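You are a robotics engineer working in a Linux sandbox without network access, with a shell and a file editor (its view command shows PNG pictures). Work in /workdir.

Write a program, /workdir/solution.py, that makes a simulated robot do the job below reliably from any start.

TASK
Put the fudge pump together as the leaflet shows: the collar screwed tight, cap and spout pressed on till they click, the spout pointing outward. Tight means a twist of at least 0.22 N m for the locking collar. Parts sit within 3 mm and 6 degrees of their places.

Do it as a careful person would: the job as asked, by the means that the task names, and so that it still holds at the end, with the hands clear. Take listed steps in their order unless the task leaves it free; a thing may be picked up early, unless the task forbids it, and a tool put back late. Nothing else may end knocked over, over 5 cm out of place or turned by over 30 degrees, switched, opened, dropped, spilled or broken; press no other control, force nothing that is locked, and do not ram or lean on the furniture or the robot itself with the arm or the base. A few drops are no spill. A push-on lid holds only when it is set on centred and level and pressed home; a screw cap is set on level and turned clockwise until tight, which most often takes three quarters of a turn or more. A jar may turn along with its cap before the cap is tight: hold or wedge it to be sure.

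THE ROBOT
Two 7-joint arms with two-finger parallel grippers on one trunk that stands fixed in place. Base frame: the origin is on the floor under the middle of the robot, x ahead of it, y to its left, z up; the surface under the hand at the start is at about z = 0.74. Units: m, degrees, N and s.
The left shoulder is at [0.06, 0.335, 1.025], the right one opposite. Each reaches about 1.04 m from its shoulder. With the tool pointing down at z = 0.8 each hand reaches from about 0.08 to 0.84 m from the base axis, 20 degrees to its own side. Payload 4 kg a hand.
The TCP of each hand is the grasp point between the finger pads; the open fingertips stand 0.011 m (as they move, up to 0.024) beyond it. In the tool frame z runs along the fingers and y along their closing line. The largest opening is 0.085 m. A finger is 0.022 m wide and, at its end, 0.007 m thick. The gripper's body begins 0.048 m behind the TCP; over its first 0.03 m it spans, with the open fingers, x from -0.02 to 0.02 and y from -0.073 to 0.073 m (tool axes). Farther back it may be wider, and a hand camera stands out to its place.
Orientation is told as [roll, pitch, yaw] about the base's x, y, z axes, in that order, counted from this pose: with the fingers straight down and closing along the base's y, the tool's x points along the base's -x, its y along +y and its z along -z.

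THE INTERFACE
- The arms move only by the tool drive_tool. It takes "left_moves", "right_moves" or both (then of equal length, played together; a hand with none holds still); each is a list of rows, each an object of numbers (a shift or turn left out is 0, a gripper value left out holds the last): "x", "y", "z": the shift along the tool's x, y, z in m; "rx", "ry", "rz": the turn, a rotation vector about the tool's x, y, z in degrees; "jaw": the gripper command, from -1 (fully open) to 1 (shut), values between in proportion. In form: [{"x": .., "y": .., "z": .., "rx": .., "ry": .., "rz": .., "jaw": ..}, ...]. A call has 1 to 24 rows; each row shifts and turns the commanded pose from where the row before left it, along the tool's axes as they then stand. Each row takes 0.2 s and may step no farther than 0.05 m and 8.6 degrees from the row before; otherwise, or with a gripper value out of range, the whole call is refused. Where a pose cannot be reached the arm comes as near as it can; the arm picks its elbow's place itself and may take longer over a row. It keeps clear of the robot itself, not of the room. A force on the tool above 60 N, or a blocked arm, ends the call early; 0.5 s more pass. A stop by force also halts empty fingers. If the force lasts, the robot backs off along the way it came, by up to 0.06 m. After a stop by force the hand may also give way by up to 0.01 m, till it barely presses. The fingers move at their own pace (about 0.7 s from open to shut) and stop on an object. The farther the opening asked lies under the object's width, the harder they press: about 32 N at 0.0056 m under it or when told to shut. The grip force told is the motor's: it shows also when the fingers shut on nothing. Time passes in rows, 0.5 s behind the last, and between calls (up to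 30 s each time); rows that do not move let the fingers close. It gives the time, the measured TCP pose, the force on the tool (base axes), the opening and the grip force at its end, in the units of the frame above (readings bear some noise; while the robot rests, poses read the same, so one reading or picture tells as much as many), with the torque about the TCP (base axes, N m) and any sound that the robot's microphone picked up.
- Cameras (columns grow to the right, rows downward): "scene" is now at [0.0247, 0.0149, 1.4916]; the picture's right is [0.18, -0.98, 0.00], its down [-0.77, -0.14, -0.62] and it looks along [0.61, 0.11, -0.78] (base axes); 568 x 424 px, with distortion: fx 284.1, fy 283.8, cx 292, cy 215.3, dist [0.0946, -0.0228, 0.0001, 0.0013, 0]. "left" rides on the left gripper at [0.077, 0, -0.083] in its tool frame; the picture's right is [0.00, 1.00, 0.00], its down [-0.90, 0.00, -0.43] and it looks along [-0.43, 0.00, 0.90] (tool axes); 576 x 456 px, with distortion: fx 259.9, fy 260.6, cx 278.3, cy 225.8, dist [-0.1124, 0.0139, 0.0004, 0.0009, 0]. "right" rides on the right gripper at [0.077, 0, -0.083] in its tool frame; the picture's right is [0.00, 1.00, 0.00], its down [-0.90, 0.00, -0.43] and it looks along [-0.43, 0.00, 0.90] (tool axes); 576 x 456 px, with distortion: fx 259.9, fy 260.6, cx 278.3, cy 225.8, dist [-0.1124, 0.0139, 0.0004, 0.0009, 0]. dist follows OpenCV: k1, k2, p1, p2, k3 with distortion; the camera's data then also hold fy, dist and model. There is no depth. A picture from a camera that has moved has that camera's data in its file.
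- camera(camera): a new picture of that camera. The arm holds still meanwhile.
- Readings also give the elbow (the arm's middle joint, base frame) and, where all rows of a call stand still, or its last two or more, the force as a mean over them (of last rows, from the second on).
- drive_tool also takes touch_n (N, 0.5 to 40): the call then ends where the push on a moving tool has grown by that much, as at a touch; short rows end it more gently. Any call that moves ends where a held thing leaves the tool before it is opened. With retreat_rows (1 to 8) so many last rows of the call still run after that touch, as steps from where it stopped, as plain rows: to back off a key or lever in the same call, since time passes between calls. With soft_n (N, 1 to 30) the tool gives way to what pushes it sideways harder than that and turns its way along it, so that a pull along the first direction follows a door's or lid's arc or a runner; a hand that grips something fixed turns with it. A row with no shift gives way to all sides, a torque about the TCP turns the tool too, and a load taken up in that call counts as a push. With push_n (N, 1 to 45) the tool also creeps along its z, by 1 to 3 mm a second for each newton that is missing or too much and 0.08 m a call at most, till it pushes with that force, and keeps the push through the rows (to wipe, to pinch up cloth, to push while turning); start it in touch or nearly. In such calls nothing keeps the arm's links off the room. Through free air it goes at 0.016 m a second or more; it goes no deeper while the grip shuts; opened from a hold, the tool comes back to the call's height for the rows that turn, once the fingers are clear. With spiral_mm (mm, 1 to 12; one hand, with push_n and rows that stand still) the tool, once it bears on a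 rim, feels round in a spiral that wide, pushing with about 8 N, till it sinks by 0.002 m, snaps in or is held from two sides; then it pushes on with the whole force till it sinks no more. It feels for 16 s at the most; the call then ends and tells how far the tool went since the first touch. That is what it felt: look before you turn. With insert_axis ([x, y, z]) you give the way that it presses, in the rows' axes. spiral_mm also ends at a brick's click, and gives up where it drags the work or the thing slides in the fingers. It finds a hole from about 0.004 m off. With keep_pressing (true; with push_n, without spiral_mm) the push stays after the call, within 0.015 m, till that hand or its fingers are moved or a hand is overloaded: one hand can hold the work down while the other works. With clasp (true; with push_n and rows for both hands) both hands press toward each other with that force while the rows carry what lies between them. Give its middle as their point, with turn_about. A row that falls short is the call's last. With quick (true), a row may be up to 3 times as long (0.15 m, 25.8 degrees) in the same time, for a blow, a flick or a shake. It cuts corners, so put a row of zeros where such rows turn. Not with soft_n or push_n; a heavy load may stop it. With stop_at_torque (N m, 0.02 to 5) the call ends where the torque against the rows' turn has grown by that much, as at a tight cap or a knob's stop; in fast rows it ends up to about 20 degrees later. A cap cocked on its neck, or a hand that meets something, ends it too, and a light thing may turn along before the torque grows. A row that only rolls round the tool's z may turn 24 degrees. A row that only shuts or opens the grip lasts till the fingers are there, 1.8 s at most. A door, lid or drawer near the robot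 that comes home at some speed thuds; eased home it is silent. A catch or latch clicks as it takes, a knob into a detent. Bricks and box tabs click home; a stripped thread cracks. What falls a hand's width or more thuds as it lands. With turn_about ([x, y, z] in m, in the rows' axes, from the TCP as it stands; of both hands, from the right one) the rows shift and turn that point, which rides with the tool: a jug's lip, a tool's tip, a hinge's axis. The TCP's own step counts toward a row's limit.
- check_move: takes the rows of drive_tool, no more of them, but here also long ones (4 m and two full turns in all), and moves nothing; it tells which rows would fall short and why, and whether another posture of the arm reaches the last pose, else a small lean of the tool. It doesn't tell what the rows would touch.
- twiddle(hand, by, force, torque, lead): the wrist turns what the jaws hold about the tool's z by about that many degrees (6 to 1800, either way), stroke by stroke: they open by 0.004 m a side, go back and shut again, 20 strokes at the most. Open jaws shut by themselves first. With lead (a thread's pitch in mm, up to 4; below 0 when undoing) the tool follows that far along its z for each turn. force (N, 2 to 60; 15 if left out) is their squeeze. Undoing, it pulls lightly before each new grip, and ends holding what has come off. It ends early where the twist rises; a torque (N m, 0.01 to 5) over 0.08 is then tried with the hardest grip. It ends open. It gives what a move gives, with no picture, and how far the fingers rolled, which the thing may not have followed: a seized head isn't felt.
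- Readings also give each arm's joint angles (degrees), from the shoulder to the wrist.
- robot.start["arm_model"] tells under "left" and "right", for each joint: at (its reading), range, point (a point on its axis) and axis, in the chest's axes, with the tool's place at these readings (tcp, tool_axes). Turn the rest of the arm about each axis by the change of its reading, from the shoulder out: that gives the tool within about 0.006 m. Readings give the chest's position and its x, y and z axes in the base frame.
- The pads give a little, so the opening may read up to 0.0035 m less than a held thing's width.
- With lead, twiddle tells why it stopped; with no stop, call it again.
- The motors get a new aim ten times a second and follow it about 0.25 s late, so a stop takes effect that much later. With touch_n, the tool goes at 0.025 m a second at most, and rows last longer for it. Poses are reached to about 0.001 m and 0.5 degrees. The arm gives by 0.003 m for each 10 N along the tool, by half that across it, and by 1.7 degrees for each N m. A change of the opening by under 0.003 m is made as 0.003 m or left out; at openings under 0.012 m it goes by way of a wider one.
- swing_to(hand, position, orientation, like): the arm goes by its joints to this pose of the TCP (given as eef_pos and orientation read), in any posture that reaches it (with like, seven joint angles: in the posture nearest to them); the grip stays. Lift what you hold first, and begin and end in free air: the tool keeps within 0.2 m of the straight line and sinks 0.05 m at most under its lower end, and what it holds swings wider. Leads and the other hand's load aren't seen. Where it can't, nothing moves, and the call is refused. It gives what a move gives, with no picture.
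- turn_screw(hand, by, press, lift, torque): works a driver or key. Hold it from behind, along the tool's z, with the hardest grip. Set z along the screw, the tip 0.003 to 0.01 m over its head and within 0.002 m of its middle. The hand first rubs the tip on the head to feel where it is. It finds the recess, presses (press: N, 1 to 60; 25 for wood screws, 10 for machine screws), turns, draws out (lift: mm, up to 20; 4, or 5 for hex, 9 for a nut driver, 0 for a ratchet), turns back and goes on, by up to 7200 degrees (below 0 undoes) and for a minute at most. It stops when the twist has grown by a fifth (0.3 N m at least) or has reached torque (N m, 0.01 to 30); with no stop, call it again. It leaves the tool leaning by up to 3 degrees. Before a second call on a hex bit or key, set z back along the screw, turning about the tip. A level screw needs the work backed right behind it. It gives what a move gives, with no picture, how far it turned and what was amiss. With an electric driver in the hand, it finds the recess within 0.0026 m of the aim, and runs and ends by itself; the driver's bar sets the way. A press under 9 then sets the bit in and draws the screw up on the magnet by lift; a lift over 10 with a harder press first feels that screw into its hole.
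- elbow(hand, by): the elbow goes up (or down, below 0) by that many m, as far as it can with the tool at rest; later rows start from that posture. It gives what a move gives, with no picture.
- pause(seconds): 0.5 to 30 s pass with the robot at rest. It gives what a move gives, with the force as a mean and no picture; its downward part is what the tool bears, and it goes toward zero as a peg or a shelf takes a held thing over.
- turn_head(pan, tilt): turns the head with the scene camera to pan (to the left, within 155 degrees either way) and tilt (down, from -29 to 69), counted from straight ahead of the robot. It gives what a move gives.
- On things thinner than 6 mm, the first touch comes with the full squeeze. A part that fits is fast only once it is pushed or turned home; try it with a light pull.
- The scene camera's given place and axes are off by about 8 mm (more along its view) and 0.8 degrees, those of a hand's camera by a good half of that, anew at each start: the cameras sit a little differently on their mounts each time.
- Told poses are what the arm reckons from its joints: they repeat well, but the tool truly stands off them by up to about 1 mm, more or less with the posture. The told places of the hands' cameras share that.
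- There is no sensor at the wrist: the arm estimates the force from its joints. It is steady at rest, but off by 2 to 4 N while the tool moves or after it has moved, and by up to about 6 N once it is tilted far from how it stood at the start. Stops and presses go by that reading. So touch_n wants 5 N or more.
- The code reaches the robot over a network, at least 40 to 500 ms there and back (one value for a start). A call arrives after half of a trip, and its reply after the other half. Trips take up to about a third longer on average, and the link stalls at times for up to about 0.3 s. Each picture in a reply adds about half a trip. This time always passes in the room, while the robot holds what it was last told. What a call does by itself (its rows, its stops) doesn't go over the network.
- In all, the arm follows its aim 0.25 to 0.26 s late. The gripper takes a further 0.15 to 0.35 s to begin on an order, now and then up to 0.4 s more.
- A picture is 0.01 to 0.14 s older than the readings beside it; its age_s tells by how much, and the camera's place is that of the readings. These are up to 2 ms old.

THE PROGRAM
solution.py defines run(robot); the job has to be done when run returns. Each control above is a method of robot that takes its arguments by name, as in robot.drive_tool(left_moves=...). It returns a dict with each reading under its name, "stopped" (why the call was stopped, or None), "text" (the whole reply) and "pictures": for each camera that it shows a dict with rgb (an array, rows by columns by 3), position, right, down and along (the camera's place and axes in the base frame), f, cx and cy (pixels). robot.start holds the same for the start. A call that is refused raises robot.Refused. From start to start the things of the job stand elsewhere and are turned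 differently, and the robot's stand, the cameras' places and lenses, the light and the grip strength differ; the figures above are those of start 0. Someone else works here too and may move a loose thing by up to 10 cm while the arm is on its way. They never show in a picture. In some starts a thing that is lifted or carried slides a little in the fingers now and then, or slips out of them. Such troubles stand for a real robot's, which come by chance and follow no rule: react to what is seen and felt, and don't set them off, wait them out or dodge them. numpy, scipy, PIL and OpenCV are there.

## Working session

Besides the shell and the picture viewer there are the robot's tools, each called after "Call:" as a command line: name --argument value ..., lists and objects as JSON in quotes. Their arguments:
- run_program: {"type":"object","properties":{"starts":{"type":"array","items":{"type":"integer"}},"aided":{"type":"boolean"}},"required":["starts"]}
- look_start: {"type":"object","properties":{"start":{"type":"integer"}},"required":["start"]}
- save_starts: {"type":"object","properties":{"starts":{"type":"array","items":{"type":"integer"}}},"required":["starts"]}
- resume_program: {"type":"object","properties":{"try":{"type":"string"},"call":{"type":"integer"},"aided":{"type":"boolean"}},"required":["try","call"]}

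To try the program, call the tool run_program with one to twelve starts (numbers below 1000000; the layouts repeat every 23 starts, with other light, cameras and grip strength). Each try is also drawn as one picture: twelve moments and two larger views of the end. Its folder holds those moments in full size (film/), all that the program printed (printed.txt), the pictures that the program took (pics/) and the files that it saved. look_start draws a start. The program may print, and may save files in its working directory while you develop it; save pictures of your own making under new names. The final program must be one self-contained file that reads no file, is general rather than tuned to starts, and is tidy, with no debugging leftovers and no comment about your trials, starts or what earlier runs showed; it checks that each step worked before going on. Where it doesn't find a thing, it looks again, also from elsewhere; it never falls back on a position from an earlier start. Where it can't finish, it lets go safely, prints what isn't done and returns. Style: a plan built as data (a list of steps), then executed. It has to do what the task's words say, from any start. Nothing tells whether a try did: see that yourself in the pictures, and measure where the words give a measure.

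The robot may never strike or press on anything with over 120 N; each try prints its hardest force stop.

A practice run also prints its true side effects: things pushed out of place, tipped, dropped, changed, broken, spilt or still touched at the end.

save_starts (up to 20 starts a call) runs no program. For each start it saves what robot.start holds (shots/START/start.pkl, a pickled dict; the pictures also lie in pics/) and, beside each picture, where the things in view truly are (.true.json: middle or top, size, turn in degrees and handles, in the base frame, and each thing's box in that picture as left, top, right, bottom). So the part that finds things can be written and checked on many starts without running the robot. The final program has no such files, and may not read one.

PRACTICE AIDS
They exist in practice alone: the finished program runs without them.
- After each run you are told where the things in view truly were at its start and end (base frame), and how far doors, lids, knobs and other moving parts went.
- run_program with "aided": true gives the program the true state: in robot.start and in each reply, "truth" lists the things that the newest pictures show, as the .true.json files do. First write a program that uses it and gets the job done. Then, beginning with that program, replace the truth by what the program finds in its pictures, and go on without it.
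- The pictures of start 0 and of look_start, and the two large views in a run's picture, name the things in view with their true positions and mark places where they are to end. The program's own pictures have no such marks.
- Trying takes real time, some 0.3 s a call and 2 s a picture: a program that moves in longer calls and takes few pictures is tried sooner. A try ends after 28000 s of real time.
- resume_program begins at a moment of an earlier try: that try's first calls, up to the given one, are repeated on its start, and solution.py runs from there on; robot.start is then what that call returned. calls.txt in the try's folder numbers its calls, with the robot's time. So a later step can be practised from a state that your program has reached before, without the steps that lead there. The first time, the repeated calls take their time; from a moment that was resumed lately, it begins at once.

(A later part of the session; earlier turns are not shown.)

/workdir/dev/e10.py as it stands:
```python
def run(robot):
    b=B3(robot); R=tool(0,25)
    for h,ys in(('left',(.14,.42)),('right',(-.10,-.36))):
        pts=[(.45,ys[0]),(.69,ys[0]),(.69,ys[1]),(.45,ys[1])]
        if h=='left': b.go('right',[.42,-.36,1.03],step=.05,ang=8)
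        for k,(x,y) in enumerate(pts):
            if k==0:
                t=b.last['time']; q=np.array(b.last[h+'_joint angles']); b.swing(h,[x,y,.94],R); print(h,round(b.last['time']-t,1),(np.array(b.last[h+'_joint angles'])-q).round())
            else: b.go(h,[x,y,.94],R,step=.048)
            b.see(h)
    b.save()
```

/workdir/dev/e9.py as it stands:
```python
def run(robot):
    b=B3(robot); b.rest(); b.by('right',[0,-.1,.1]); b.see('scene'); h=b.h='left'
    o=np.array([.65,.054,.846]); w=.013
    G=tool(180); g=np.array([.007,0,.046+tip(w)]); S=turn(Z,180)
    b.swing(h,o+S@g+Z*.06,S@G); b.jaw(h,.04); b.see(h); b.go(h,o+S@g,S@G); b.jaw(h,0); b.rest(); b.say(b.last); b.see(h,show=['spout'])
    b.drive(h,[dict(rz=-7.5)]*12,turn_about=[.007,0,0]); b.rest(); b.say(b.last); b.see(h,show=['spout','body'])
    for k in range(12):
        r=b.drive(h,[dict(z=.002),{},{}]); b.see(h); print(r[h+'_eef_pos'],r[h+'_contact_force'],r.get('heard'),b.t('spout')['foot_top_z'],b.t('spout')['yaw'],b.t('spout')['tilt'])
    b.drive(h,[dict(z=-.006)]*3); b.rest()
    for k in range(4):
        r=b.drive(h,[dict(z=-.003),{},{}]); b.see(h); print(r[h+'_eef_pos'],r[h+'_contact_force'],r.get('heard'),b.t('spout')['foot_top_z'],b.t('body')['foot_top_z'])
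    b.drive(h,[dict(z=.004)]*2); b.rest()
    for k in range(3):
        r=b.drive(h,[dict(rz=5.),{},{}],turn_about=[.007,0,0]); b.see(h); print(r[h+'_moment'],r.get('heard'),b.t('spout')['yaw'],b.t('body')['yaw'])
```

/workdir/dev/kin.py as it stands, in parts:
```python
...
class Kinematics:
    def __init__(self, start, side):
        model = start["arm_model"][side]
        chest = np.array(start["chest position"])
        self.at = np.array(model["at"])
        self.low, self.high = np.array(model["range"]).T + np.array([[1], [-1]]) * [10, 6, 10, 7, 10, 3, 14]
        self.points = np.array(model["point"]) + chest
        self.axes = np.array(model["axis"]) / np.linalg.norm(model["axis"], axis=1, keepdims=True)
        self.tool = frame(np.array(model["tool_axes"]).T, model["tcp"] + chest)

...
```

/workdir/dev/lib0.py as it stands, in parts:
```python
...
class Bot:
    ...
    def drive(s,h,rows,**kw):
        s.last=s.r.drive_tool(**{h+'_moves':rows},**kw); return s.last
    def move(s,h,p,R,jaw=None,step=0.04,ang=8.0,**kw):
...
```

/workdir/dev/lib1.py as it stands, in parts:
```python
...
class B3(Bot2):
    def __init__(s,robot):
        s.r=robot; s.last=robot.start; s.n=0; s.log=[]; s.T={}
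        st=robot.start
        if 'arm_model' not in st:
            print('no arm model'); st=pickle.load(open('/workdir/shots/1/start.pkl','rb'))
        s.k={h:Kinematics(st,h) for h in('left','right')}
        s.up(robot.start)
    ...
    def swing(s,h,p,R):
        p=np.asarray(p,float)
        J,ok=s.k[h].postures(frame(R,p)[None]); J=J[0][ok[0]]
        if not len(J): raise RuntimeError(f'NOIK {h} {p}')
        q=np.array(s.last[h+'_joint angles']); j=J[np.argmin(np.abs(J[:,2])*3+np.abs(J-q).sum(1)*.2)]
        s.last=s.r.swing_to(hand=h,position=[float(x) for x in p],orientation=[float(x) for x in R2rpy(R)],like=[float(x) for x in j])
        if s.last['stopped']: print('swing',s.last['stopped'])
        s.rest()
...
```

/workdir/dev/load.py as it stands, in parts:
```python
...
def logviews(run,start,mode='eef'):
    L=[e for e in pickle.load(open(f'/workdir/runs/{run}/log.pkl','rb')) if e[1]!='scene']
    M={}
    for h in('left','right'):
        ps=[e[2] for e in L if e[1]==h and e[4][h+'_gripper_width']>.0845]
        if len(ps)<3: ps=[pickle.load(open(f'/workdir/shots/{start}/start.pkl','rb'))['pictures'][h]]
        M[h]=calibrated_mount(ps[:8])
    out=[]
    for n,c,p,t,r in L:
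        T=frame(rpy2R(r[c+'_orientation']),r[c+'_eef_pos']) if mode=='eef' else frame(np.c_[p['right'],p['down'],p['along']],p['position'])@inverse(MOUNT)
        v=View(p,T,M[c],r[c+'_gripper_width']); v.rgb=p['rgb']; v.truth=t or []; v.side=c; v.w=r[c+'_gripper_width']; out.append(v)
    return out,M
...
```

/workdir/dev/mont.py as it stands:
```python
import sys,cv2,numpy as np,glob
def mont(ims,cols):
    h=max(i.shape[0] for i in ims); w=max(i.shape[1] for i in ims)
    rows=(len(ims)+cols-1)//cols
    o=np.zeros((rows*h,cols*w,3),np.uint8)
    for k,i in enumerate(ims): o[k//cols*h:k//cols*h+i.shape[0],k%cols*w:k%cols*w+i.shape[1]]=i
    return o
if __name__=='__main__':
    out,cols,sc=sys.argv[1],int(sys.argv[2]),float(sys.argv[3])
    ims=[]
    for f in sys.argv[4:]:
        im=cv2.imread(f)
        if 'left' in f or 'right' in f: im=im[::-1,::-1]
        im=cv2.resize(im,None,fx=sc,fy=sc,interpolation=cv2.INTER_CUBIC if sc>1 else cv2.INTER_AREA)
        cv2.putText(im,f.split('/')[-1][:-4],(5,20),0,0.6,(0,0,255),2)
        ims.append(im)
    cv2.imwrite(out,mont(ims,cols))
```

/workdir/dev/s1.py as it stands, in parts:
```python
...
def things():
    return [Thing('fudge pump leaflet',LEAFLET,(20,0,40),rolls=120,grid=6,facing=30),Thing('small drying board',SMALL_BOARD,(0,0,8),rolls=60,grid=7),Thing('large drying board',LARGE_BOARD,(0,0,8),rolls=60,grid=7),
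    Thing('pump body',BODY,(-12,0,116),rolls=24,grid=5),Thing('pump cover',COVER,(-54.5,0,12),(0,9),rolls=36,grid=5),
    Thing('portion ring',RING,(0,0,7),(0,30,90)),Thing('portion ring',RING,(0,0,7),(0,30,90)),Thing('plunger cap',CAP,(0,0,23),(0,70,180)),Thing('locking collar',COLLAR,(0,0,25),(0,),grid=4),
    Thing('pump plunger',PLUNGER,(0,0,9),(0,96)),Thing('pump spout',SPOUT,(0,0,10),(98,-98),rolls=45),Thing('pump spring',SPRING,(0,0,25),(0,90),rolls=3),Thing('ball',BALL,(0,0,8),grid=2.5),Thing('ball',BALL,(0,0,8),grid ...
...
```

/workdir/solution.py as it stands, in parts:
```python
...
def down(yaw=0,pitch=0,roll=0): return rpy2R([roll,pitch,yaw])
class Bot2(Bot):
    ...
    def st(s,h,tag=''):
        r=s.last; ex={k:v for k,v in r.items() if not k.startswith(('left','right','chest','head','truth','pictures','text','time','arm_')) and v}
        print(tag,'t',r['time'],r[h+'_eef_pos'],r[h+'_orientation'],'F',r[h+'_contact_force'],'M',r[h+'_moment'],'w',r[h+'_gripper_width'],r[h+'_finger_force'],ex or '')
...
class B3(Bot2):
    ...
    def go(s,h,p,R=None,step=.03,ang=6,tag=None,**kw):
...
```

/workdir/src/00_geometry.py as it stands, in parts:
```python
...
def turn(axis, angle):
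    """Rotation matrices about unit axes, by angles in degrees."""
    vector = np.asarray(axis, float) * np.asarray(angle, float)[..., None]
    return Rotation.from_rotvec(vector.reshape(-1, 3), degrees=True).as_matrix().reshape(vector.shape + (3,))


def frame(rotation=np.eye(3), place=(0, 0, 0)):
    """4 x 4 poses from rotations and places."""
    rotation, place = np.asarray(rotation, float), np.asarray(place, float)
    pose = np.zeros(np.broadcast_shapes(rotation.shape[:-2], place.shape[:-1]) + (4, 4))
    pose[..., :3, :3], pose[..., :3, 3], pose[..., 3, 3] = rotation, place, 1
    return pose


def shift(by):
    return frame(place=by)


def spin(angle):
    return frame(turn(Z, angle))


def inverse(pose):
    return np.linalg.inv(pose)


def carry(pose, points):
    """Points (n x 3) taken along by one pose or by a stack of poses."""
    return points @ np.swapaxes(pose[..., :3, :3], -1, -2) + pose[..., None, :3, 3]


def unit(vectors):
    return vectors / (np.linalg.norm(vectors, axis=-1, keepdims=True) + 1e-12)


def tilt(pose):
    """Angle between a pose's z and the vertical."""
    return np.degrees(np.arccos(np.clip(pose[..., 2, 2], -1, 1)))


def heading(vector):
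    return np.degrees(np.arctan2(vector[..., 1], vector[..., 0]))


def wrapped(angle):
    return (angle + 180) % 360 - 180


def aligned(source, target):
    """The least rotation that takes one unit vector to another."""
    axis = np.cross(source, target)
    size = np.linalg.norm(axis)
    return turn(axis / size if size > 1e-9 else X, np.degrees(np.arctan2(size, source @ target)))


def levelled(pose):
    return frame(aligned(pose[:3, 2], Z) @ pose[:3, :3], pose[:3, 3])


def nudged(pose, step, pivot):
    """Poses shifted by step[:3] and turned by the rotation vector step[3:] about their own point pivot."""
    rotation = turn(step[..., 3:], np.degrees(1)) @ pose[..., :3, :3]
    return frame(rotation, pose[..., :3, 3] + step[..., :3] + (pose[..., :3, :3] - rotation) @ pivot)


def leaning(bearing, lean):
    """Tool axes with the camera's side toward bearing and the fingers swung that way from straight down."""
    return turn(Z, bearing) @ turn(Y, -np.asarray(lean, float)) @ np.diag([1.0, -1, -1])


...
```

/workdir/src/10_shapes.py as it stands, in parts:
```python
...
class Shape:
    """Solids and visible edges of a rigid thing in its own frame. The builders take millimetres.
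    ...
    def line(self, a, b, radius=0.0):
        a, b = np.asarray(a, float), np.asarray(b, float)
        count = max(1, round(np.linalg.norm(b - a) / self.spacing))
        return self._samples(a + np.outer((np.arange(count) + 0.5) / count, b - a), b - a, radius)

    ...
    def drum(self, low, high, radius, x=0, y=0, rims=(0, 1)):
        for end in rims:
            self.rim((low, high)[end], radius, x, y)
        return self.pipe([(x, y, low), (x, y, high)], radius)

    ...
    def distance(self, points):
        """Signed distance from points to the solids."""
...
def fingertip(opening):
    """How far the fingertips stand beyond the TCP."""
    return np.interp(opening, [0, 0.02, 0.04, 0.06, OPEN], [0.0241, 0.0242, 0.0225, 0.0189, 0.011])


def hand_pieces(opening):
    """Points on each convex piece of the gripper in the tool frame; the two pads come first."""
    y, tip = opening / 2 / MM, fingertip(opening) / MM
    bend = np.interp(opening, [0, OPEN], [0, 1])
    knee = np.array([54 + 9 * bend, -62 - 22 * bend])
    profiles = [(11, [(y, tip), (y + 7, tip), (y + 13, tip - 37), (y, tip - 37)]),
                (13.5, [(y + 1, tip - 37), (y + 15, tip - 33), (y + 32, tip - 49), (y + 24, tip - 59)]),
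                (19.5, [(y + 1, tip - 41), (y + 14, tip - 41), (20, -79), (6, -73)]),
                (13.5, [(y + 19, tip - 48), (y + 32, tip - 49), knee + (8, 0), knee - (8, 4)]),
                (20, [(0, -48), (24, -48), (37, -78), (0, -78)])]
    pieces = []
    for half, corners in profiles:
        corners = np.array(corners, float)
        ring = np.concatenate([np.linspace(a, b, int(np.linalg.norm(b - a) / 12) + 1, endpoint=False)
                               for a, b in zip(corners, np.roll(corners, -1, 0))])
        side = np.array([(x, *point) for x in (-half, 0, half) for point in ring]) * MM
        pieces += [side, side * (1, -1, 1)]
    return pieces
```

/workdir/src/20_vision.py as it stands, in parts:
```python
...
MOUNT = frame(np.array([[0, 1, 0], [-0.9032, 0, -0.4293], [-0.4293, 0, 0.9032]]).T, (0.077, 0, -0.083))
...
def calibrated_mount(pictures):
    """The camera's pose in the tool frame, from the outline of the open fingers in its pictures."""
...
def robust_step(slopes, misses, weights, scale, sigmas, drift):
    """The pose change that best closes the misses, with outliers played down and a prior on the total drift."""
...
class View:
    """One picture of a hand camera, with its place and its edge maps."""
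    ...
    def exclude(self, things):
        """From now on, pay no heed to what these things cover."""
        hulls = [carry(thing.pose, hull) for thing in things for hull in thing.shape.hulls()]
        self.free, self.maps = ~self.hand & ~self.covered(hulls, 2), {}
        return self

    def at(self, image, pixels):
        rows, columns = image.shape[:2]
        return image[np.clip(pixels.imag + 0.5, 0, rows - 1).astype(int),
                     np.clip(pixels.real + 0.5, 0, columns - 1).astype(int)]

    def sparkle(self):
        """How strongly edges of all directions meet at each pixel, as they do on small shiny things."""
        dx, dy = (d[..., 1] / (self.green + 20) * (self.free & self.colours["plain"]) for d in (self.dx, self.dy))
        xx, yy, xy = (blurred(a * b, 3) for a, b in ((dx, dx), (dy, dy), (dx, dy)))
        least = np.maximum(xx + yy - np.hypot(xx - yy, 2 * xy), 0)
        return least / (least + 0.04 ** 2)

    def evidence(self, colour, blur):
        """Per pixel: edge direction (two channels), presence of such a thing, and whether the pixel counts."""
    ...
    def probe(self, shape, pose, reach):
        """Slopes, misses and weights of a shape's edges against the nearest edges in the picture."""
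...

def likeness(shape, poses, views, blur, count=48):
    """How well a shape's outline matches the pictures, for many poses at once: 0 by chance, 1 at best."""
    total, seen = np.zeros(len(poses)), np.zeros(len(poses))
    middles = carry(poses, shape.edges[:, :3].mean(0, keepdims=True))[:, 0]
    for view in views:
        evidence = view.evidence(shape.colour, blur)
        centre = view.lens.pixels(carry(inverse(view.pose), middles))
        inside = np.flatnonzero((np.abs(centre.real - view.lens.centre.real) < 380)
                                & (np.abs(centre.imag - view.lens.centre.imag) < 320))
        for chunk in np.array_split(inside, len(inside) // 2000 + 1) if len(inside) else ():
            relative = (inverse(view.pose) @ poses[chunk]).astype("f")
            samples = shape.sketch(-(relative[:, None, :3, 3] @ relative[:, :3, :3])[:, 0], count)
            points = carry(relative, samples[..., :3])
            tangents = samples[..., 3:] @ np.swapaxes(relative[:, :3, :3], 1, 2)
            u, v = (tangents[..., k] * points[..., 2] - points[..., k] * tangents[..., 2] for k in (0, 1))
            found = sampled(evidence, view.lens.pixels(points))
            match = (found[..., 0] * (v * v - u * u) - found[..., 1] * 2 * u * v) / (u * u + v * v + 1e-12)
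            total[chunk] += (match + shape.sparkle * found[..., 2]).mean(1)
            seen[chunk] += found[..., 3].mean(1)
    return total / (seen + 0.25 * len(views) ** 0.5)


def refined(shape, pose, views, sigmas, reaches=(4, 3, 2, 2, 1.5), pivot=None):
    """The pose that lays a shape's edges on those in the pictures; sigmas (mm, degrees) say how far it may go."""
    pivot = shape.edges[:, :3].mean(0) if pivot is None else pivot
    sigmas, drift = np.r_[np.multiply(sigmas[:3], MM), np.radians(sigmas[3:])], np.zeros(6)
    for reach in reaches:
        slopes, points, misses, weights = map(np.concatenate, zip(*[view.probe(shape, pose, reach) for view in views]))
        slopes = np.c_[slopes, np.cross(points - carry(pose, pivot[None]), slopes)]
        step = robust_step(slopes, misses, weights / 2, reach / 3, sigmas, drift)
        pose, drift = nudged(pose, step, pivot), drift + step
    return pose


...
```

```bash
cd /workdir; cat > src/30_arm.py <<'E'
# ---------------------------------------------------------------- the arms

class Setback(Exception):
    """Something did not go as it should; the step may be tried again."""


def backed(tool, by):
    return tool @ shift(-by * Z)


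def raised(pose, by):
    return shift(by * Z) @ pose


class Arm:
    """One arm: its readings, its kinematics and its plain motions."""
    DOWN = np.diag([-1.0, 1, -1])
    SWIVELS = (0, 35, -35)
    MARGINS = np.array([10, 6, 10, 5, 10, 3, 10])

    def __init__(self, robot, side):
        self.robot, self.side, self.reply = robot, side, robot.start
        model = robot.start["arm_model"][side]
        chest = frame(np.array(robot.start["chest axes"]).T, robot.start["chest position"])
        self.at = np.array(model["at"])
        self.low, self.high = np.array(model["range"]).T + np.outer((1, -1), self.MARGINS)
        self.low[5] = 5
        self.points, self.axes = carry(chest, np.array(model["point"])), unit(model["axis"] @ chest[:3, :3].T)
        self.tool = chest @ frame(np.array(model["tool_axes"]).T, model["tcp"])
        self.shoulder = self.points[1]
        self.mount, self.parked, self.sounds = MOUNT, False, ""
        self.load, self.held = None, None

    def read(self, name):
        return np.array(self.reply[f"{self.side}_{name}"], float)

    @property
    def pose(self):
        axes = Rotation.from_euler("xyz", self.read("orientation"), degrees=True).as_matrix() @ self.DOWN
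        return frame(axes, self.read("eef_pos"))

    @property
    def joints(self):
        return self.read("joint angles")

    @property
    def opening(self):
        return float(self.read("gripper_width"))

    def forward(self, joints):
        """Tool poses, joint places and joint axes for rows of joint angles."""
        rotation, offset = np.tile(np.eye(3), (len(joints), 1, 1)), np.zeros((len(joints), 3))
        points, axes = [], []
        for point, axis, angle in zip(self.points, self.axes, (joints - self.at).T):
            points.append(rotation @ point + offset)
            axes.append(rotation @ axis)
            rotation = rotation @ turn(axis, angle)
            offset = points[-1] - rotation @ point
        return frame(rotation, offset) @ self.tool, np.stack(points, 1), np.stack(axes, 1)

    def solve(self, tools, swivel):
        """Elbow-up joint angles for tool poses at a given roll of the upper arm, and how awkward they are."""
        joints = np.tile([0.0, 45, swivel, 65, 0, 65, 0], (len(tools), 1))
        joints[:, 0] = heading(tools[:, :3, 3] - 0.31 * tools[:, :3, 2] - self.shoulder) * self.axes[0, 2]
        busy, reached = np.arange(len(tools)), np.zeros(len(tools), bool)
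        for _ in range(25):
            now, points, axes = self.forward(joints[busy])
            twist = Rotation.from_matrix(tools[busy, :3, :3] @ np.swapaxes(now[:, :3, :3], 1, 2)).as_rotvec()
            error = np.c_[tools[busy, :3, 3] - now[:, :3, 3], 0.25 * twist]
            slopes = np.concatenate([np.cross(axes, now[:, None, :3, 3] - points), 0.25 * axes], 2)
            slopes[:, 2] = 0
            step = np.linalg.solve(slopes @ np.swapaxes(slopes, 1, 2) + 2e-4 * np.eye(7), slopes @ error[..., None])
            step = np.degrees(step[..., 0] / np.maximum(np.abs(step).max(1), 1))
            joints[busy] = wrapped(joints[busy] + step)
            joints[:, 1::2] = np.clip(joints[:, 1::2], self.low[1::2], self.high[1::2])
            reached[busy] = np.linalg.norm(error, axis=1) < 0.3 * MM
            busy = busy[~reached[busy]]
            if not len(busy):
                break
        room = np.minimum(joints - self.low, self.high - joints)
        cost = (np.maximum(1 - room / 22, 0) ** 2).sum(1) * 2 + abs(swivel) / 100
        return joints, np.where(reached & (room >= 0).all(1), cost, np.inf)

    def forearm(self, joints):
        """Spheres (centre and radius) that cover the forearm."""
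        points = self.forward(joints)[1]
        centres = np.linspace(points[:, 3], points[:, 5], 5, axis=1)
        return np.concatenate([centres, np.full(centres.shape[:2] + (1,), 0.06)], 2)

    def bulk(self):
        """Spheres that cover the hand and what it holds, in the tool frame."""
        spheres = hand_spheres(self.opening)
        if self.load:
            skin = carry(self.held, self.load.shape.skin())
            spheres = np.r_[spheres, np.c_[skin, np.full(len(skin), 2 * MM)]]
        return spheres

    def call(self, control, **arguments):
        """Runs a control; gives the reason why it stopped early, if it did."""
        try:
            self.reply = getattr(self.robot, control)(**arguments)
        except self.robot.Refused as refusal:
            raise Setback(f"{control} was refused: {refusal}")
        self.sounds += str(self.reply.get("heard") or "")
        return self.reply["stopped"]

    def rest(self):
        self.call("pause", seconds=0.5)

    def drive(self, rows, **options):
        self.parked = False
        for first in range(0, len(rows), 24):
            stop = self.call("drive_tool", **{f"{self.side}_moves": rows[first:first + 24]}, **options)
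            if stop:
                return stop

    def glide(self, goal, step=0.02, **options):
        """A straight move to a tool pose, then a rest."""
        change = inverse(self.pose) @ goal
        twist = Rotation.from_matrix(change[:3, :3]).as_rotvec(degrees=True)
        count = int(max(np.linalg.norm(change[:3, 3]) / step, np.linalg.norm(twist) / 6)) + 1
        shifts = change[:3, 3] / count @ turn(twist, np.arange(count) / count)
        rows = [dict(zip(("x", "y", "z", "rx", "ry", "rz"), map(float, (*by, *twist / count)))) for by in shifts]
        stop = self.drive(rows, **options)
        self.rest()
        return stop

    def miss(self, goal):
        return float(np.linalg.norm(self.pose[:3, 3] - goal[:3, 3]))

    def reach(self, goal, within=0.6 * MM, **options):
        """A straight move through free air, corrected by the readings."""
        for _ in range(4):
            if self.glide(goal, **options):
                raise Setback("the hand was stopped on its way")
            if self.miss(goal) < within:
                return
        if self.miss(goal) > within + 3 * MM:
            raise Setback("the arm fell short")

    def swing(self, joints, goal=None):
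        """A move by the joints, in legs short enough to stay near the straight line."""
        self.parked = False
        legs = int(np.abs(joints - self.joints)[:6].max() / 45) + 1
        way = np.linspace(self.joints, joints, legs + 1)[1:]
        tools = self.forward(way)[0]
        tools[-1] = tools[-1] if goal is None else goal
        for like, tool in zip(way, tools):
            angles = Rotation.from_matrix(tool[:3, :3] @ self.DOWN).as_euler("xyz", degrees=True)
            if self.call("swing_to", hand=self.side, position=tool[:3, 3].tolist(), orientation=angles.tolist(),
                         like=like.tolist()):
                raise Setback("the arm was stopped on its way")

    def jaw(self, opening):
        self.drive([{"jaw": float(np.clip(1 - 2 * opening / OPEN, -1, 1))}])
        self.rest()

    def picture(self):
        self.rest()
        return self.robot.camera(camera=self.side)["pictures"][self.side]

    def look(self):
        return View(self.picture(), self.pose, self.mount, self.opening)

    def upthrust(self):
        return self.read("contact_force")[2]

    def press(self, force, rows=({},) * 4, **options):
        """Pushes straight down with a force while the rows run."""
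        stop = self.drive(list(rows), push_n=force, **options)
        self.rest()
        return stop

    def ease(self, idle):
        """Rises till the hand bears no more than it did in free air."""
        for _ in range(6):
            excess = self.upthrust() - idle
            if excess < 3:
                break
            self.glide(raised(self.pose, min(excess / 2.5, 8) * MM))
E
python - <<'E'
s=open('/workdir/src/10_shapes.py').read()
s=s.replace('''        ring = np.concatenate([np.linspace(a, b, int(np.linalg.norm(b - a) / 12) + 1, endpoint=False)
                               for a, b in zip(corners, np.roll(corners, -1, 0))])
        side = np.array([(x, *point) for x in (-half, 0, half) for point in ring]) * MM
        pieces += [side, side * (1, -1, 1)]
    return pieces
''','''        spacing = 12 if pieces else 6
        ring = np.concatenate([np.linspace(a, b, int(np.linalg.norm(b - a) / spacing) + 1, endpoint=False)
                               for a, b in zip(corners, np.roll(corners, -1, 0))])
        side = np.array([(x, *point) for x in np.linspace(-half, half, 3 if pieces else 5) for point in ring]) * MM
        pieces += [side, side * (1, -1, 1)]
    return pieces


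def hand_spheres(opening):
    """Spheres (centre and radius) that stand for the gripper, its camera and the wrist, with their safety margins."""
    fingers = [np.c_[piece, np.full(len(piece), MM if k < 2 else 2.5 * MM)]
               for k, piece in enumerate(hand_pieces(opening))]
    wrist = [(0, 0, -110, 42), (0, 0, -150, 47), (0, 0, -200, 50), (0, 0, -255, 52), (77, 12, -94, 24),
             (77, -12, -94, 24), (45, 0, -108, 26), (55, 0, -160, 30), (-48, 0, -112, 26)]
    return np.concatenate(fingers + [np.array(wrist) * MM])


def placed(poses, spheres):
    """Spheres taken along by a stack of poses."""
    centres = carry(poses, spheres[:, :3])
    return np.concatenate([centres, np.broadcast_to(spheres[:, 3:], centres.shape[:-1] + (1,))], -1)
''')
open('/workdir/src/10_shapes.py','w').write(s)
E
cat > /tmp/t.py <<'E'
exec(open('/workdir/dev/load.py').read())
class R: start=pickle.load(open('/workdir/shots/3/start.pkl','rb'))
rng=np.random.default_rng(0)
for side in('left','right'):
    a=Arm(R,side)
    for sw in (0,35):
        J=rng.uniform(a.low,a.high,(20000,7)); J[:,0]=rng.uniform(-60,60,len(J)); J[:,1]=rng.uniform(10,100,len(J)); J[:,2]=sw
        T=a.forward(J)[0]; ok=(T[:,2,3]>.75)&(T[:,2,3]<1.05)&(T[:,2,2]<.1)&(T[:,0,3]>.35); T=T[ok]; J=J[ok]
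        t=time.time(); j,c=a.solve(T,sw); print(side,sw,len(T),np.isfinite(c).mean(),(np.abs(j-J).max(1)<3).mean(),time.time()-t)
    print(J[~np.isfinite(c)][:5].round())
print(len(hand_spheres(.03)))
E
python /tmp/t.py
```

```text
left 0 3956 0.9967138523761375 0.9979777553083923 0.11762285232543945
left 35 3629 0.9961421879305594 0.9972444199503996 0.1080164909362793
[[  43.   68.   35.   68.   63.    7.  108.]
 [ -20.   54.   35.  109. -155.    6. -120.]
 [  45.   89.   35.   16.   49.    6. -116.]
 [ -20.   48.   35.   87.  106.    5.   90.]
 [ -56.   78.   35.   19.   42.    6.  114.]]
right 0 3906 0.9982078853046595 0.9987199180747568 0.11997628211975098
right 35 3699 0.9986482833198161 0.9997296566639632 0.10817146301269531
[[  -6.   86.   35.    8.  -99.   90.  165.]
 [  53.   55.   35.   93. -123.    5. -137.]
 [  27.   81.   35.   17.   91.    6. -112.]
 [  20.   87.   35.   33. -113.    5.  164.]
 [ -43.   66.   35.   51. -165.    9.  -66.]]
499
```

```bash
cd /workdir; cat > src/25_search.py <<'E'
# ---------------------------------------------------------------- finding things

@dataclass(frozen=True)
class Handle:
    """A round stretch along a part's z by which it can be held; in mm and degrees."""
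    width: float
    span: tuple              # its lower and upper end
    lows: tuple              # heights to try for the pads' lowest corner
    lean: float              # the lean of the hand that suits best
    x: float = 0
    bearings: tuple = ()     # none: from any side

    @property
    def middle(self):
        return np.array([self.x, 0, np.mean(self.span)]) * MM


@dataclass(eq=False)
class Thing:
    """A thing on the table: how to search for it, how to hold it, and where it was last seen."""
    name: str
    shape: Shape
    anchor: tuple            # its most telling point, in mm
    tilts: tuple = ()        # how it may lie besides upright, as turns about its x
    rolls: int = 1           # headings to try about its own z
    grid: float = 3.0        # search step in mm
    facing: float = 180      # how far its x may point from straight ahead
    sure: float = 0.22       # the likeness from which it counts as seen
    handles: tuple = ()
    round: bool = True       # turning it about its z changes nothing that matters
    flips: bool = False      # either end may be up
    pose: np.ndarray = None

    @property
    def pivot(self):
        return np.multiply(self.anchor, MM)

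    @property
    def place(self):
        return carry(self.pose, self.pivot[None])[0]

    def rests(self):
        """Poses in which it may rest with its anchor over the origin."""
        rolled = turn(Z, np.arange(self.rolls) * 360 / self.rolls)
        rotations = list(rolled)
        for angle in self.tilts:
            if 0 < angle < 20:
                rotations += [turn(turn(Z, way) @ X, angle) @ roll for way in range(0, 360, 60) for roll in rolled]
            else:
                ways = max(self.rolls, int(np.ptp(self.shape.skin()[:, 2]) / MM / 3) + 4)
                rotations += list(turn(Z, np.arange(ways) * 360 / ways) @ turn(X, angle))
        rotations = np.array([rotation for rotation in rotations if abs(heading(rotation[:, 0])) <= self.facing])
        places = -rotations @ self.pivot
        places[:, 2] = -(rotations @ self.shape.skin().T)[:, 2].min(1)
        return frame(rotations, places)


def presence(thing, points, views):
    """How much the pictures hint at such a thing around points, in the fainter views that show them."""
    levels = np.full((len(views), len(points)), np.nan)
    for level, view in zip(levels, views):
        pixels = view.lens.pixels(carry(inverse(view.pose), points))
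        found = view.at(view.evidence(thing.shape.colour, thing.grid ** 2 / 2), pixels)
        level[:] = np.where(found[:, 3] > 0, found[:, 2], np.nan)
    levels, counts = np.sort(levels, 0), np.isfinite(levels).sum(0)
    return np.where(counts >= min(2, len(views)), levels[np.maximum(counts - 1, 0) // 3, np.arange(len(points))], 0)


def distinct(poses, scores, pivot, count, apart):
    """The best poses, no two of them alike."""
    order = np.argsort(-scores)[:4000]
    marks = carry(poses[order], np.array([pivot, pivot + 0.02 * Z])).reshape(len(order), -1)
    chosen, left = [], np.ones(len(order), bool)
    while left.any() and len(chosen) < count:
        chosen.append(np.argmax(left))
        left &= np.linalg.norm(marks - marks[chosen[-1]], axis=1) > apart
    return poses[order[chosen]]


def climbed(shape, poses, views, sigmas, blurs, pivot, axes=np.eye(3)):
    """Each pose moved uphill in likeness by ever finer random steps, and its likeness there."""
    random, sigmas = np.random.default_rng(0), np.r_[np.multiply(sigmas[:3], MM), np.radians(sigmas[3:])]
    for scale, blur in zip(np.geomspace(1, 0.15, len(blurs)), blurs):
        steps = random.normal(size=(40, 6)) * sigmas * scale @ np.kron(np.eye(2), axes.T)
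        steps = np.r_[steps, -steps]
        scores = likeness(shape, nudged(poses[:, None], steps, pivot).reshape(-1, 4, 4), views, blur, 64)
        poses = nudged(poses, steps[np.argsort(-scores.reshape(len(poses), -1), 1)[:, :8]].mean(1), pivot)
    return poses, likeness(shape, poses, views, blurs[-1])


def searched(thing, views, area, floor):
    """The likeliest pose of a thing resting in the area (low and high corner), and its likeness."""
    places = np.stack(np.meshgrid(*[np.arange(a, b, thing.grid * MM) for a, b in zip(*area)]), -1).reshape(-1, 2)
    places, rests = np.c_[places, floor(places)], thing.rests()
    heights = carry(rests, thing.pivot[None])[:, 0, 2].round(2)
    poses = []
    for height in np.unique(heights):
        hints, these = presence(thing, places + height * Z, views), rests[heights == height]
        seeds = np.argsort(-hints)[:min(6000, 120000 // len(these))]
        poses += list((shift(places[seeds[hints[seeds] > 0.01]])[:, None] @ these).reshape(-1, 4, 4))
    if not poses:
        return None, 0.0
    shape, pivot, poses, blur = thing.shape, thing.pivot, np.array(poses), 0.7 * thing.grid
    poses = distinct(poses, likeness(shape, poses, views, blur, 32), pivot, 12, 3 * thing.grid * MM)
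    swing = min(2 * np.degrees(thing.grid * MM / np.linalg.norm(shape.skin() - pivot, axis=1).max()), 12)
    step, tipping, blurs = 0.8 * thing.grid, swing * bool(thing.tilts), np.repeat([blur, blur, 1.4, 1.0], 3)
    flat, flat_scores = climbed(shape, poses, views, (step, step, 0, 0, 0, swing), blurs, pivot)
    free, free_scores = climbed(shape, poses, views, (step, step, step, tipping, tipping, swing), blurs, pivot)
    lowest = carry(free, shape.skin())[..., 2].min(1)
    afloat = np.maximum(TABLE - 2 * MM - lowest, 0) + np.maximum(lowest - TABLE - 2 * BOARD, 0)
    scores = np.r_[flat_scores * np.where(tilt(flat).round() % 90 == 0, 1.1, 1), free_scores - 20 * afloat]
    return np.r_[flat, free][np.argmax(scores)], scores.max()


def unspun(old, new, pivot):
    """The pose nearest to the old one that has the new one's axis and place."""
    rotation = aligned(old[:3, 2], new[:3, 2]) @ old[:3, :3]
    return frame(rotation, carry(new, pivot[None])[0] - rotation @ pivot)


class Scene:
    """What stands where."""
    AREA = np.array([(0.33, -0.55), (0.92, 0.62)])

    def __init__(self, things):
        self.named = {thing.name: thing for thing in things}
        self.pump = self.named["body"]
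        self.things = list(things)

    def known(self, skip=()):
        return [thing for thing in self.things if thing.pose is not None and thing not in skip]

    def floor(self, places):
        """Height of the table or board at places."""
        heights = np.full(len(places), TABLE)
        for board in self.known():
            if board.shape.colour == "teal":
                inside = carry(inverse(board.pose), np.c_[places, np.full(len(places), TABLE + BOARD / 2)])
                heights[board.shape.distance(inside) < 0] = TABLE + BOARD
        return heights

    def clearance(self, spheres, skip=()):
        """The least gap between each set of spheres and the table, the trunk or a thing; exact up to 30 mm."""
        centres, radii = spheres.reshape(-1, 4)[:, :3], spheres.reshape(-1, 4)[:, 3]
        gaps = np.minimum(centres[:, 2] - TABLE, np.hypot(centres[:, 0], centres[:, 1]) - 0.16) - radii
        for thing in self.known(skip):
            skin, near = carry(thing.pose, thing.shape.skin()), np.arange(len(gaps))
            for k in (2, 1, 0):
                beyond = np.abs(centres[near, k] - (skin[:, k].min() + skin[:, k].max()) / 2) - np.ptp(skin[:, k]) / 2
                near = near[beyond < radii[near] + 0.03]
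            distances = thing.shape.distance(carry(inverse(thing.pose), centres[near]))
            gaps[near] = np.minimum(gaps[near], distances - radii[near])
        return gaps.reshape(spheres.shape[:-1]).min(-1)

    def only(self, thing, views):
        """The views, with all other things but the boards masked."""
        others = [other for other in self.known([thing]) if other.shape.colour != "teal"]
        return [view.exclude(others) for view in views]

    def find(self, thing, views, within=None):
        """Searches the table, or so far around the thing's last place; tells whether it was found."""
        area = self.AREA if within is None else thing.place[:2] + np.outer((-1, 1), (within, within))
        pose, score = searched(thing, self.only(thing, views), area, self.floor)
        if score < thing.sure:
            return False
        thing.pose = pose
        self.refit(thing, views)
        return True

    def refit(self, thing, views):
        """Corrects a thing's pose by a few millimetres at most."""
        flat = tilt(thing.pose) < 0.3
        sigmas = (2, 2, 0.3, 0.01, 0.01, 2) if flat else (2, 2, 1.5, 3, 3, 3)
        thing.pose = refined(thing.shape, thing.pose, self.only(thing, views), sigmas, thing.pivot)

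    def gone(self, thing, views):
        """Whether the views show the thing's place, and not the thing."""
        views = [view for view in self.only(thing, views) if view.shows(carry(thing.pose, thing.shape.skin())) > 0.7]
        return bool(views) and likeness(thing.shape, thing.pose[None], views, 2.5)[0] < 0.4 * thing.sure

    def update(self, views, skip=()):
        """Follows whatever has been moved; gives those things."""
        moved = [thing for thing in self.known(skip) if self.gone(thing, views)]
        for thing in moved:
            self.find(thing, views, 0.13)
        return moved
E
python - <<'E'
s=open('/workdir/src/20_vision.py').read()
a=s.index('def refined('); 
s=s[:a]+'''def refined(shape, pose, views, sigmas, pivot, axes=np.eye(3)):
    """The pose that lays a shape's edges on those in the pictures; sigmas (mm, degrees) say how far it may go."""
    sigmas, drift = np.r_[np.multiply(sigmas[:3], MM), np.radians(sigmas[3:])], np.zeros(6)
    axes = np.kron(np.eye(2), axes)
    for reach in (4, 3, 2, 2, 1.5):
        slopes, points, misses, weights = map(np.concatenate, zip(*[view.probe(shape, pose, reach) for view in views]))
        slopes = np.c_[slopes, np.cross(points - carry(pose, pivot[None]), slopes)] @ axes
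        step = robust_step(slopes, misses, weights / 2, reach / 3, sigmas, drift)
        pose, drift = nudged(pose, axes @ step, pivot), drift + step
    return pose


'''
s=s.replace("def likeness(shape, poses, views, blur, count=48)","def likeness(shape, poses, views, blur, count=128)")
s=s.replace('''    def sparkle(self):''','''    def shows(self, points):
        """The share of the points that the picture has a free view of."""
        local = carry(inverse(self.pose), points)
        return float(np.mean(self.at(self.free, self.lens.pixels(local)) & (local[:, 2] > 0.05)))

    def sparkle(self):''')
open('/workdir/src/20_vision.py','w').write(s)
s=open('/workdir/src/30_arm.py').read()
a=s.index('    def press(self'); b=s.index('    def ease(')
s=s[:a]+'''    def orbit(self, centre, angle, step=5.0, **options):
        """Turns the tool about the vertical through a point, then rests."""
        count = int(abs(angle) / step) + 1
        change = inverse(self.pose) @ shift(centre) @ spin(angle / count) @ shift(-centre) @ self.pose
        twist = Rotation.from_matrix(change[:3, :3]).as_rotvec(degrees=True)
        stop = self.drive([row(change[:3, 3], twist)] * count, **options)
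        self.rest()
        return stop

    def feel(self):
        """Feels round for a hole under what the hand holds, and lets it sink."""
        self.drive([{}, {}], push_n=8, spiral_mm=3, insert_axis=(-self.pose[2, :3]).tolist())
        self.rest()

'''+s[b:]
s=s.replace('''        rows = [dict(zip(("x", "y", "z", "rx", "ry", "rz"), map(float, (*by, *twist / count)))) for by in shifts]
        stop = self.drive(rows, **options)''','''        stop = self.drive([row(by, twist / count) for by in shifts], **options)''')
s=s.replace('''class Arm:''','''def row(by, twist):
    return dict(zip(("x", "y", "z", "rx", "ry", "rz"), map(float, (*by, *twist))))


class Arm:''').replace("        self.load, self.held = None, None","        self.load = self.handle = self.held = None")
open('/workdir/src/30_arm.py','w').write(s)
E
cat > src/40_planning.py <<'E'
# ---------------------------------------------------------------- choosing poses and ways

SLACK = 12 * MM       # how much wider than a handle the fingers open
STANDOFF = 45 * MM    # where the last look before a grasp is taken
CRUISE = 0.88         # nothing that stands loose on the table is this high
LEANS = (0, 12, 24, 35, 45, 60, 75, 82, 90, -15, -30, -45, -60)


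@dataclass
class Choice:
    """One way to do something with an arm."""
    cost: float = np.inf
    arm: Arm = None
    swivel: float = 0
    tool: np.ndarray = None
    index: int = 0


def cheapest(choices):
    return min(choices, key=lambda choice: choice.cost, default=Choice())


def holds(handle):
    """Tool poses that hold a handle from bearing 0, with their costs."""
    tip, axis = fingertip(handle.width * MM), np.outer(np.linspace(*handle.span, 16), Z) * MM
    forms = list(product(LEANS, handle.lows, (0, 4, -3)))
    lean, low, back = np.array(forms, float).T
    height = low + 11 * (np.abs(np.cos(np.radians(lean))) + np.abs(np.sin(np.radians(lean))))
    tools = backed(frame(leaning(0, lean), np.c_[-back, 0 * back, height] * MM), tip - 11 * MM)
    x, _, z = np.moveaxis(carry(inverse(tools), axis), 2, 0)
    purchase = np.clip(np.min([11 * MM - np.abs(x), tip - z, z - tip + 37 * MM], 0), 0, 5 * MM).sum(1)
    purchase /= purchase.max()
    costs = np.abs(lean - handle.lean) / 12 + np.abs(back) / 5 + 3 * (1 - purchase)
    return tools[purchase > 0.3], costs[purchase > 0.3]


def stood_back(tools):
    """Poses from which the camera sees what lies under the held part."""
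    return shift(-0.045 * (tools[..., :3, 0] + tools[..., :3, 2]) * (1, 1, 0)) @ tools


class Planner:
    def __init__(self, scene, arms):
        self.scene, self.arms = scene, arms
        self.random, self.whim = np.random.default_rng(0), 0.0

    def crowding(self, tools, opening, skip=()):
        """The cost of coming to tool poses with the fingers so far open: infinite if the hand would touch."""
        hand = hand_spheres(opening)
        costs = np.where(self.scene.clearance(placed(tools, hand), skip) >= 0, 0, np.inf)
        free = tools[costs == 0]
        way = np.array([backed(free, 0.008), backed(free, 0.02), backed(free, STANDOFF)])
        astray = shift(3 * MM * np.array([X, -X, Y, -Y]))[:, None] @ free
        gaps = self.scene.clearance(placed(np.r_[way, astray], hand), skip) if len(free) else np.zeros((7, 0))
        costs[costs == 0] = np.where(gaps[:3].min(0) >= 0, np.maximum(-gaps[3:].min(0), 0) / MM * 1.5, np.inf)
        return costs + self.whim * self.random.random(len(tools))

    def options(self, arm, stations, costs, skip=()):
        """For each tool pose of the first station, the arm's best way through all stations."""
        usable = np.flatnonzero(np.isfinite(costs))
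        totals = np.full((len(arm.SWIVELS), len(costs)), np.inf)
        for total, swivel in zip(totals, arm.SWIVELS if len(usable) else ()):
            joints, awkward = map(np.array, zip(*[arm.solve(station[usable], swivel) for station in stations]))
            smooth = np.abs(np.diff(joints, axis=0)).max(axis=(0, 2), initial=0) < 90
            clear = self.scene.clearance(arm.forearm(joints[0]), skip) > 10 * MM
            total[usable] = np.where(smooth & clear, costs[usable] + awkward.max(0), np.inf)
        return [Choice(totals[:, k].min(), arm, arm.SWIVELS[totals[:, k].argmin()], stations[0][k], k)
                for k in usable if np.isfinite(totals[:, k].min())]

    def placing(self, arm, part, handle, held, goal):
        """The best of a goal's poses for a part that sits so in the hand."""
        tools = goal.poses @ inverse(held)
        costs = goal.costs + self.crowding(tools, handle.width * MM + SLACK, [part])
        over = raised(tools, goal.rise)
        return cheapest(self.options(arm, [backed(tools, STANDOFF), tools, over, stood_back(over)], costs, [part]))

    def picking(self, part, goal):
        """The best grasp from which the part can be brought to the goal, with its handle and pose for the part."""
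        poses = [part.pose]
        if part.flips and tilt(part.pose) > 45:
            poses.append(part.pose @ frame(turn(X, 180), part.shape.skin()[:, 2].max() * Z))
        grasps = []
        for pose, handle in product(poses, part.handles):
            forms, costs = holds(handle)
            bearings = np.array(handle.bearings or heading(pose[2, :3]) + np.arange(0, 360, 15))
            tools = (pose @ shift(handle.x * MM * X) @ spin(bearings) @ forms[:, None]).reshape(-1, 4, 4)
            steep = np.flatnonzero(tools[:, 2, 2] < -0.55)
            tools, kinds = tools[steep], steep // len(bearings) if part.round else steep
            costs = costs[steep // len(bearings)] + self.crowding(tools, handle.width * MM + SLACK)
            for arm in self.arms:
                grasps += [(choice, handle, pose, (arm, handle, kinds[choice.index]))
                           for choice in self.options(arm, [tools, backed(tools, STANDOFF)], costs)]
        best, least, tried = None, np.inf, set()
        for choice, handle, pose, kind in sorted(grasps, key=lambda grasp: grasp[0].cost):
            if choice.cost >= least or len(tried) > 150:
                break
            if kind not in tried:
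                tried.add(kind)
                total = choice.cost + self.placing(choice.arm, part, handle, inverse(choice.tool) @ pose, goal).cost
                if total < least:
                    best, least = (choice, handle, pose), total
        return best

    def viewpoints(self, point, target, count=3):
        """Places well apart from which one hand's camera sees a point."""
        arm = min(self.arms, key=lambda arm: np.linalg.norm(arm.shoulder - point) + 0.04 * arm.parked)
        bearing = heading(point - arm.shoulder)
        lean, ahead, aside, height = np.array(list(product((15, 35), (-0.13, -0.06, 0, 0.04), (-0.07, 0, 0.07),
                                                           (0.995, 1.03, 1.07, 1.11)))).T
        eyes = np.c_[ahead, aside, height] @ turn(Z, bearing).T + point * (1, 1, 0)
        tools = frame(leaning(bearing, lean), eyes) @ shift(-MOUNT[:3, 3])
        sight = carry(inverse(tools @ MOUNT), point[None])[:, 0]
        rays = np.linspace(point + 0.02 * unit(eyes - point), eyes, 30, axis=1)
        blocked = self.scene.clearance(np.dstack([rays, np.full(rays.shape[:2], 0.008)]), [target]) < 0
        costs = 15 * (height - 0.995) + (lean - 15) / 30 + 3 * blocked + self.whim * self.random.random(len(tools))
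        costs[(sight[:, 1] / sight[:, 2] < -0.1) | (sight[:, 1] / sight[:, 2] > 0.6)] += 4
        costs[self.scene.clearance(placed(tools, hand_spheres(OPEN))) < 0.02] = np.inf
        choices, chosen = self.options(arm, [tools], costs), []
        while choices and len(chosen) < count:
            chosen.append(min(choices, key=lambda choice: choice.cost + sum(
                40 * max(0.13 - np.linalg.norm(eyes[choice.index] - eyes[other.index]), 0) for other in chosen)))
        return chosen

    def gaps(self, arm, way):
        """Clearance and lowest point of the arm and its load at rows of joint angles."""
        hand = placed(arm.forward(way)[0], arm.bulk())
        return (self.scene.clearance(np.concatenate([hand, arm.forearm(way)], 1), [arm.load]),
                (hand[..., 2] - hand[..., 3]).min(1))

    def route(self, arm, goal, swivel):
        """Joint angles to pass on the way to a tool pose: up, across, and down."""
        joints, cost = arm.solve(goal[None], swivel)
        if not np.isfinite(cost[0]):
            raise Setback("that place is out of reach")
        ends, tools = np.array([arm.joints, joints[0]]), np.array([arm.pose, goal])
        end_gaps, lowest = self.gaps(arm, ends)
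        best, most = None, 0
        for level, pull in sorted(product(CRUISE + np.arange(0, 0.17, 0.03), (0, 0.06, 0.12, 0.2)), key=sum):
            moves = np.outer(np.maximum(level - lowest, 0), Z) + pull * unit((arm.shoulder - tools[:, :3, 3]) * (1, 1, 0))
            vias = np.array([arm.solve(via[None], end[2])[0][0] for via, end in zip(shift(moves) @ tools, ends)])
            vias = np.clip(ends + wrapped(vias - ends), arm.low, arm.high)
            across = np.linspace(*vias, int(np.abs(vias[1] - vias[0]).max() / 4) + 3)
            gaps, heights = self.gaps(arm, np.r_[np.linspace(ends, vias, 10).reshape(-1, 7), across])
            safe = min((gaps[:20].reshape(-1, 2) - np.minimum(end_gaps - 2 * MM, 5 * MM)).min() * 8 + 5 * MM,
                       gaps[20:].min(), heights[20:].min() - CRUISE + 0.03)
            if safe > most:
                best, most = [*vias, ends[1]], safe
            if safe >= 0.018:
                break
        if best is None:
            raise Setback("there is no free way")
        return best
E
cat > src/50_job.py <<'E'
# ---------------------------------------------------------------- doing the job

@dataclass(frozen=True)
class Seat:
    """Where a part goes, in the frame of the pump's body; in mm and degrees."""
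    x: float
    home: float                 # height of its foot in the finished pump
    mouths: tuple               # heights at which it has to be threaded in or on
    let_go: float = None        # height at which the hand leaves it, if not at home
    drops: bool = False         # it falls from there
    click: float = 0            # force that presses it home, in N
    yaws: tuple = tuple(range(0, 360, 15))
    yaw_cost: float = 0

    @property
    def end(self):
        return self.home if self.let_go is None else self.let_go

    def pose(self, pump, height, yaw=0):
        return pump.pose @ shift(np.array([self.x, 0, height]) * MM) @ spin(yaw)

    def goal(self, pump):
        yaws = np.array(self.yaws, float)
        return Goal(self.pose(pump, self.end, yaws), self.yaw_cost * np.abs(yaws),
                    (self.mouths[0] - self.end) * MM + HOVER)


@dataclass
class Goal:
    """Poses that will do for a part, their costs, and from how far above it comes down."""
    poses: np.ndarray
    costs: np.ndarray
    rise: float


HOVER = 14 * MM
TOUCH = 7


class Job:
    def __init__(self, robot, things):
        self.arms = [Arm(robot, "left"), Arm(robot, "right")]
        self.scene = Scene(things)
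        self.pump = self.scene.pump
        self.planner = Planner(self.scene, self.arms)
        self.views = []

    # -- getting about

    def travel(self, arm, goal, swivel=0):
        for other in self.arms:
            if other is not arm:
                self.park(other)
        self.move(arm, goal, swivel)

    def move(self, arm, goal, swivel):
        *vias, last = self.planner.route(arm, goal, swivel)
        for via in vias:
            if min(np.abs(via - arm.joints).max(), np.abs(via - last).max()) > 1:
                arm.swing(via)
        arm.swing(last, goal)
        arm.rest()

    def park(self, arm):
        if not arm.parked:
            self.move(arm, frame(leaning(0, 10), (0.36, 1.4 * arm.shoulder[1], 1.02)), 0)
            arm.parked = True

    def open_wide(self, arm):
        if arm.opening < OPEN - 2 * MM:
            arm.jaw(OPEN)

    # -- looking

    def survey(self):
        """Pictures of the whole table."""
        views = []
        for arm in self.arms:
            shots, side = [], np.sign(arm.shoulder[1])
            stops = [(x, 0.03 + side * y) for y, xs in ((0.13, (0.41, 0.56, 0.71)), (0.39, (0.71, 0.56, 0.41))) for x in xs]
            for x, y in stops:
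                tool = frame(leaning(0, 25 if x > 0.7 else 10), (x, y, 0.93 + max(self.pump_top() - 0.86, 0)))
                self.travel(arm, shift(self.planner.whim * 0.01 * X) @ tool)
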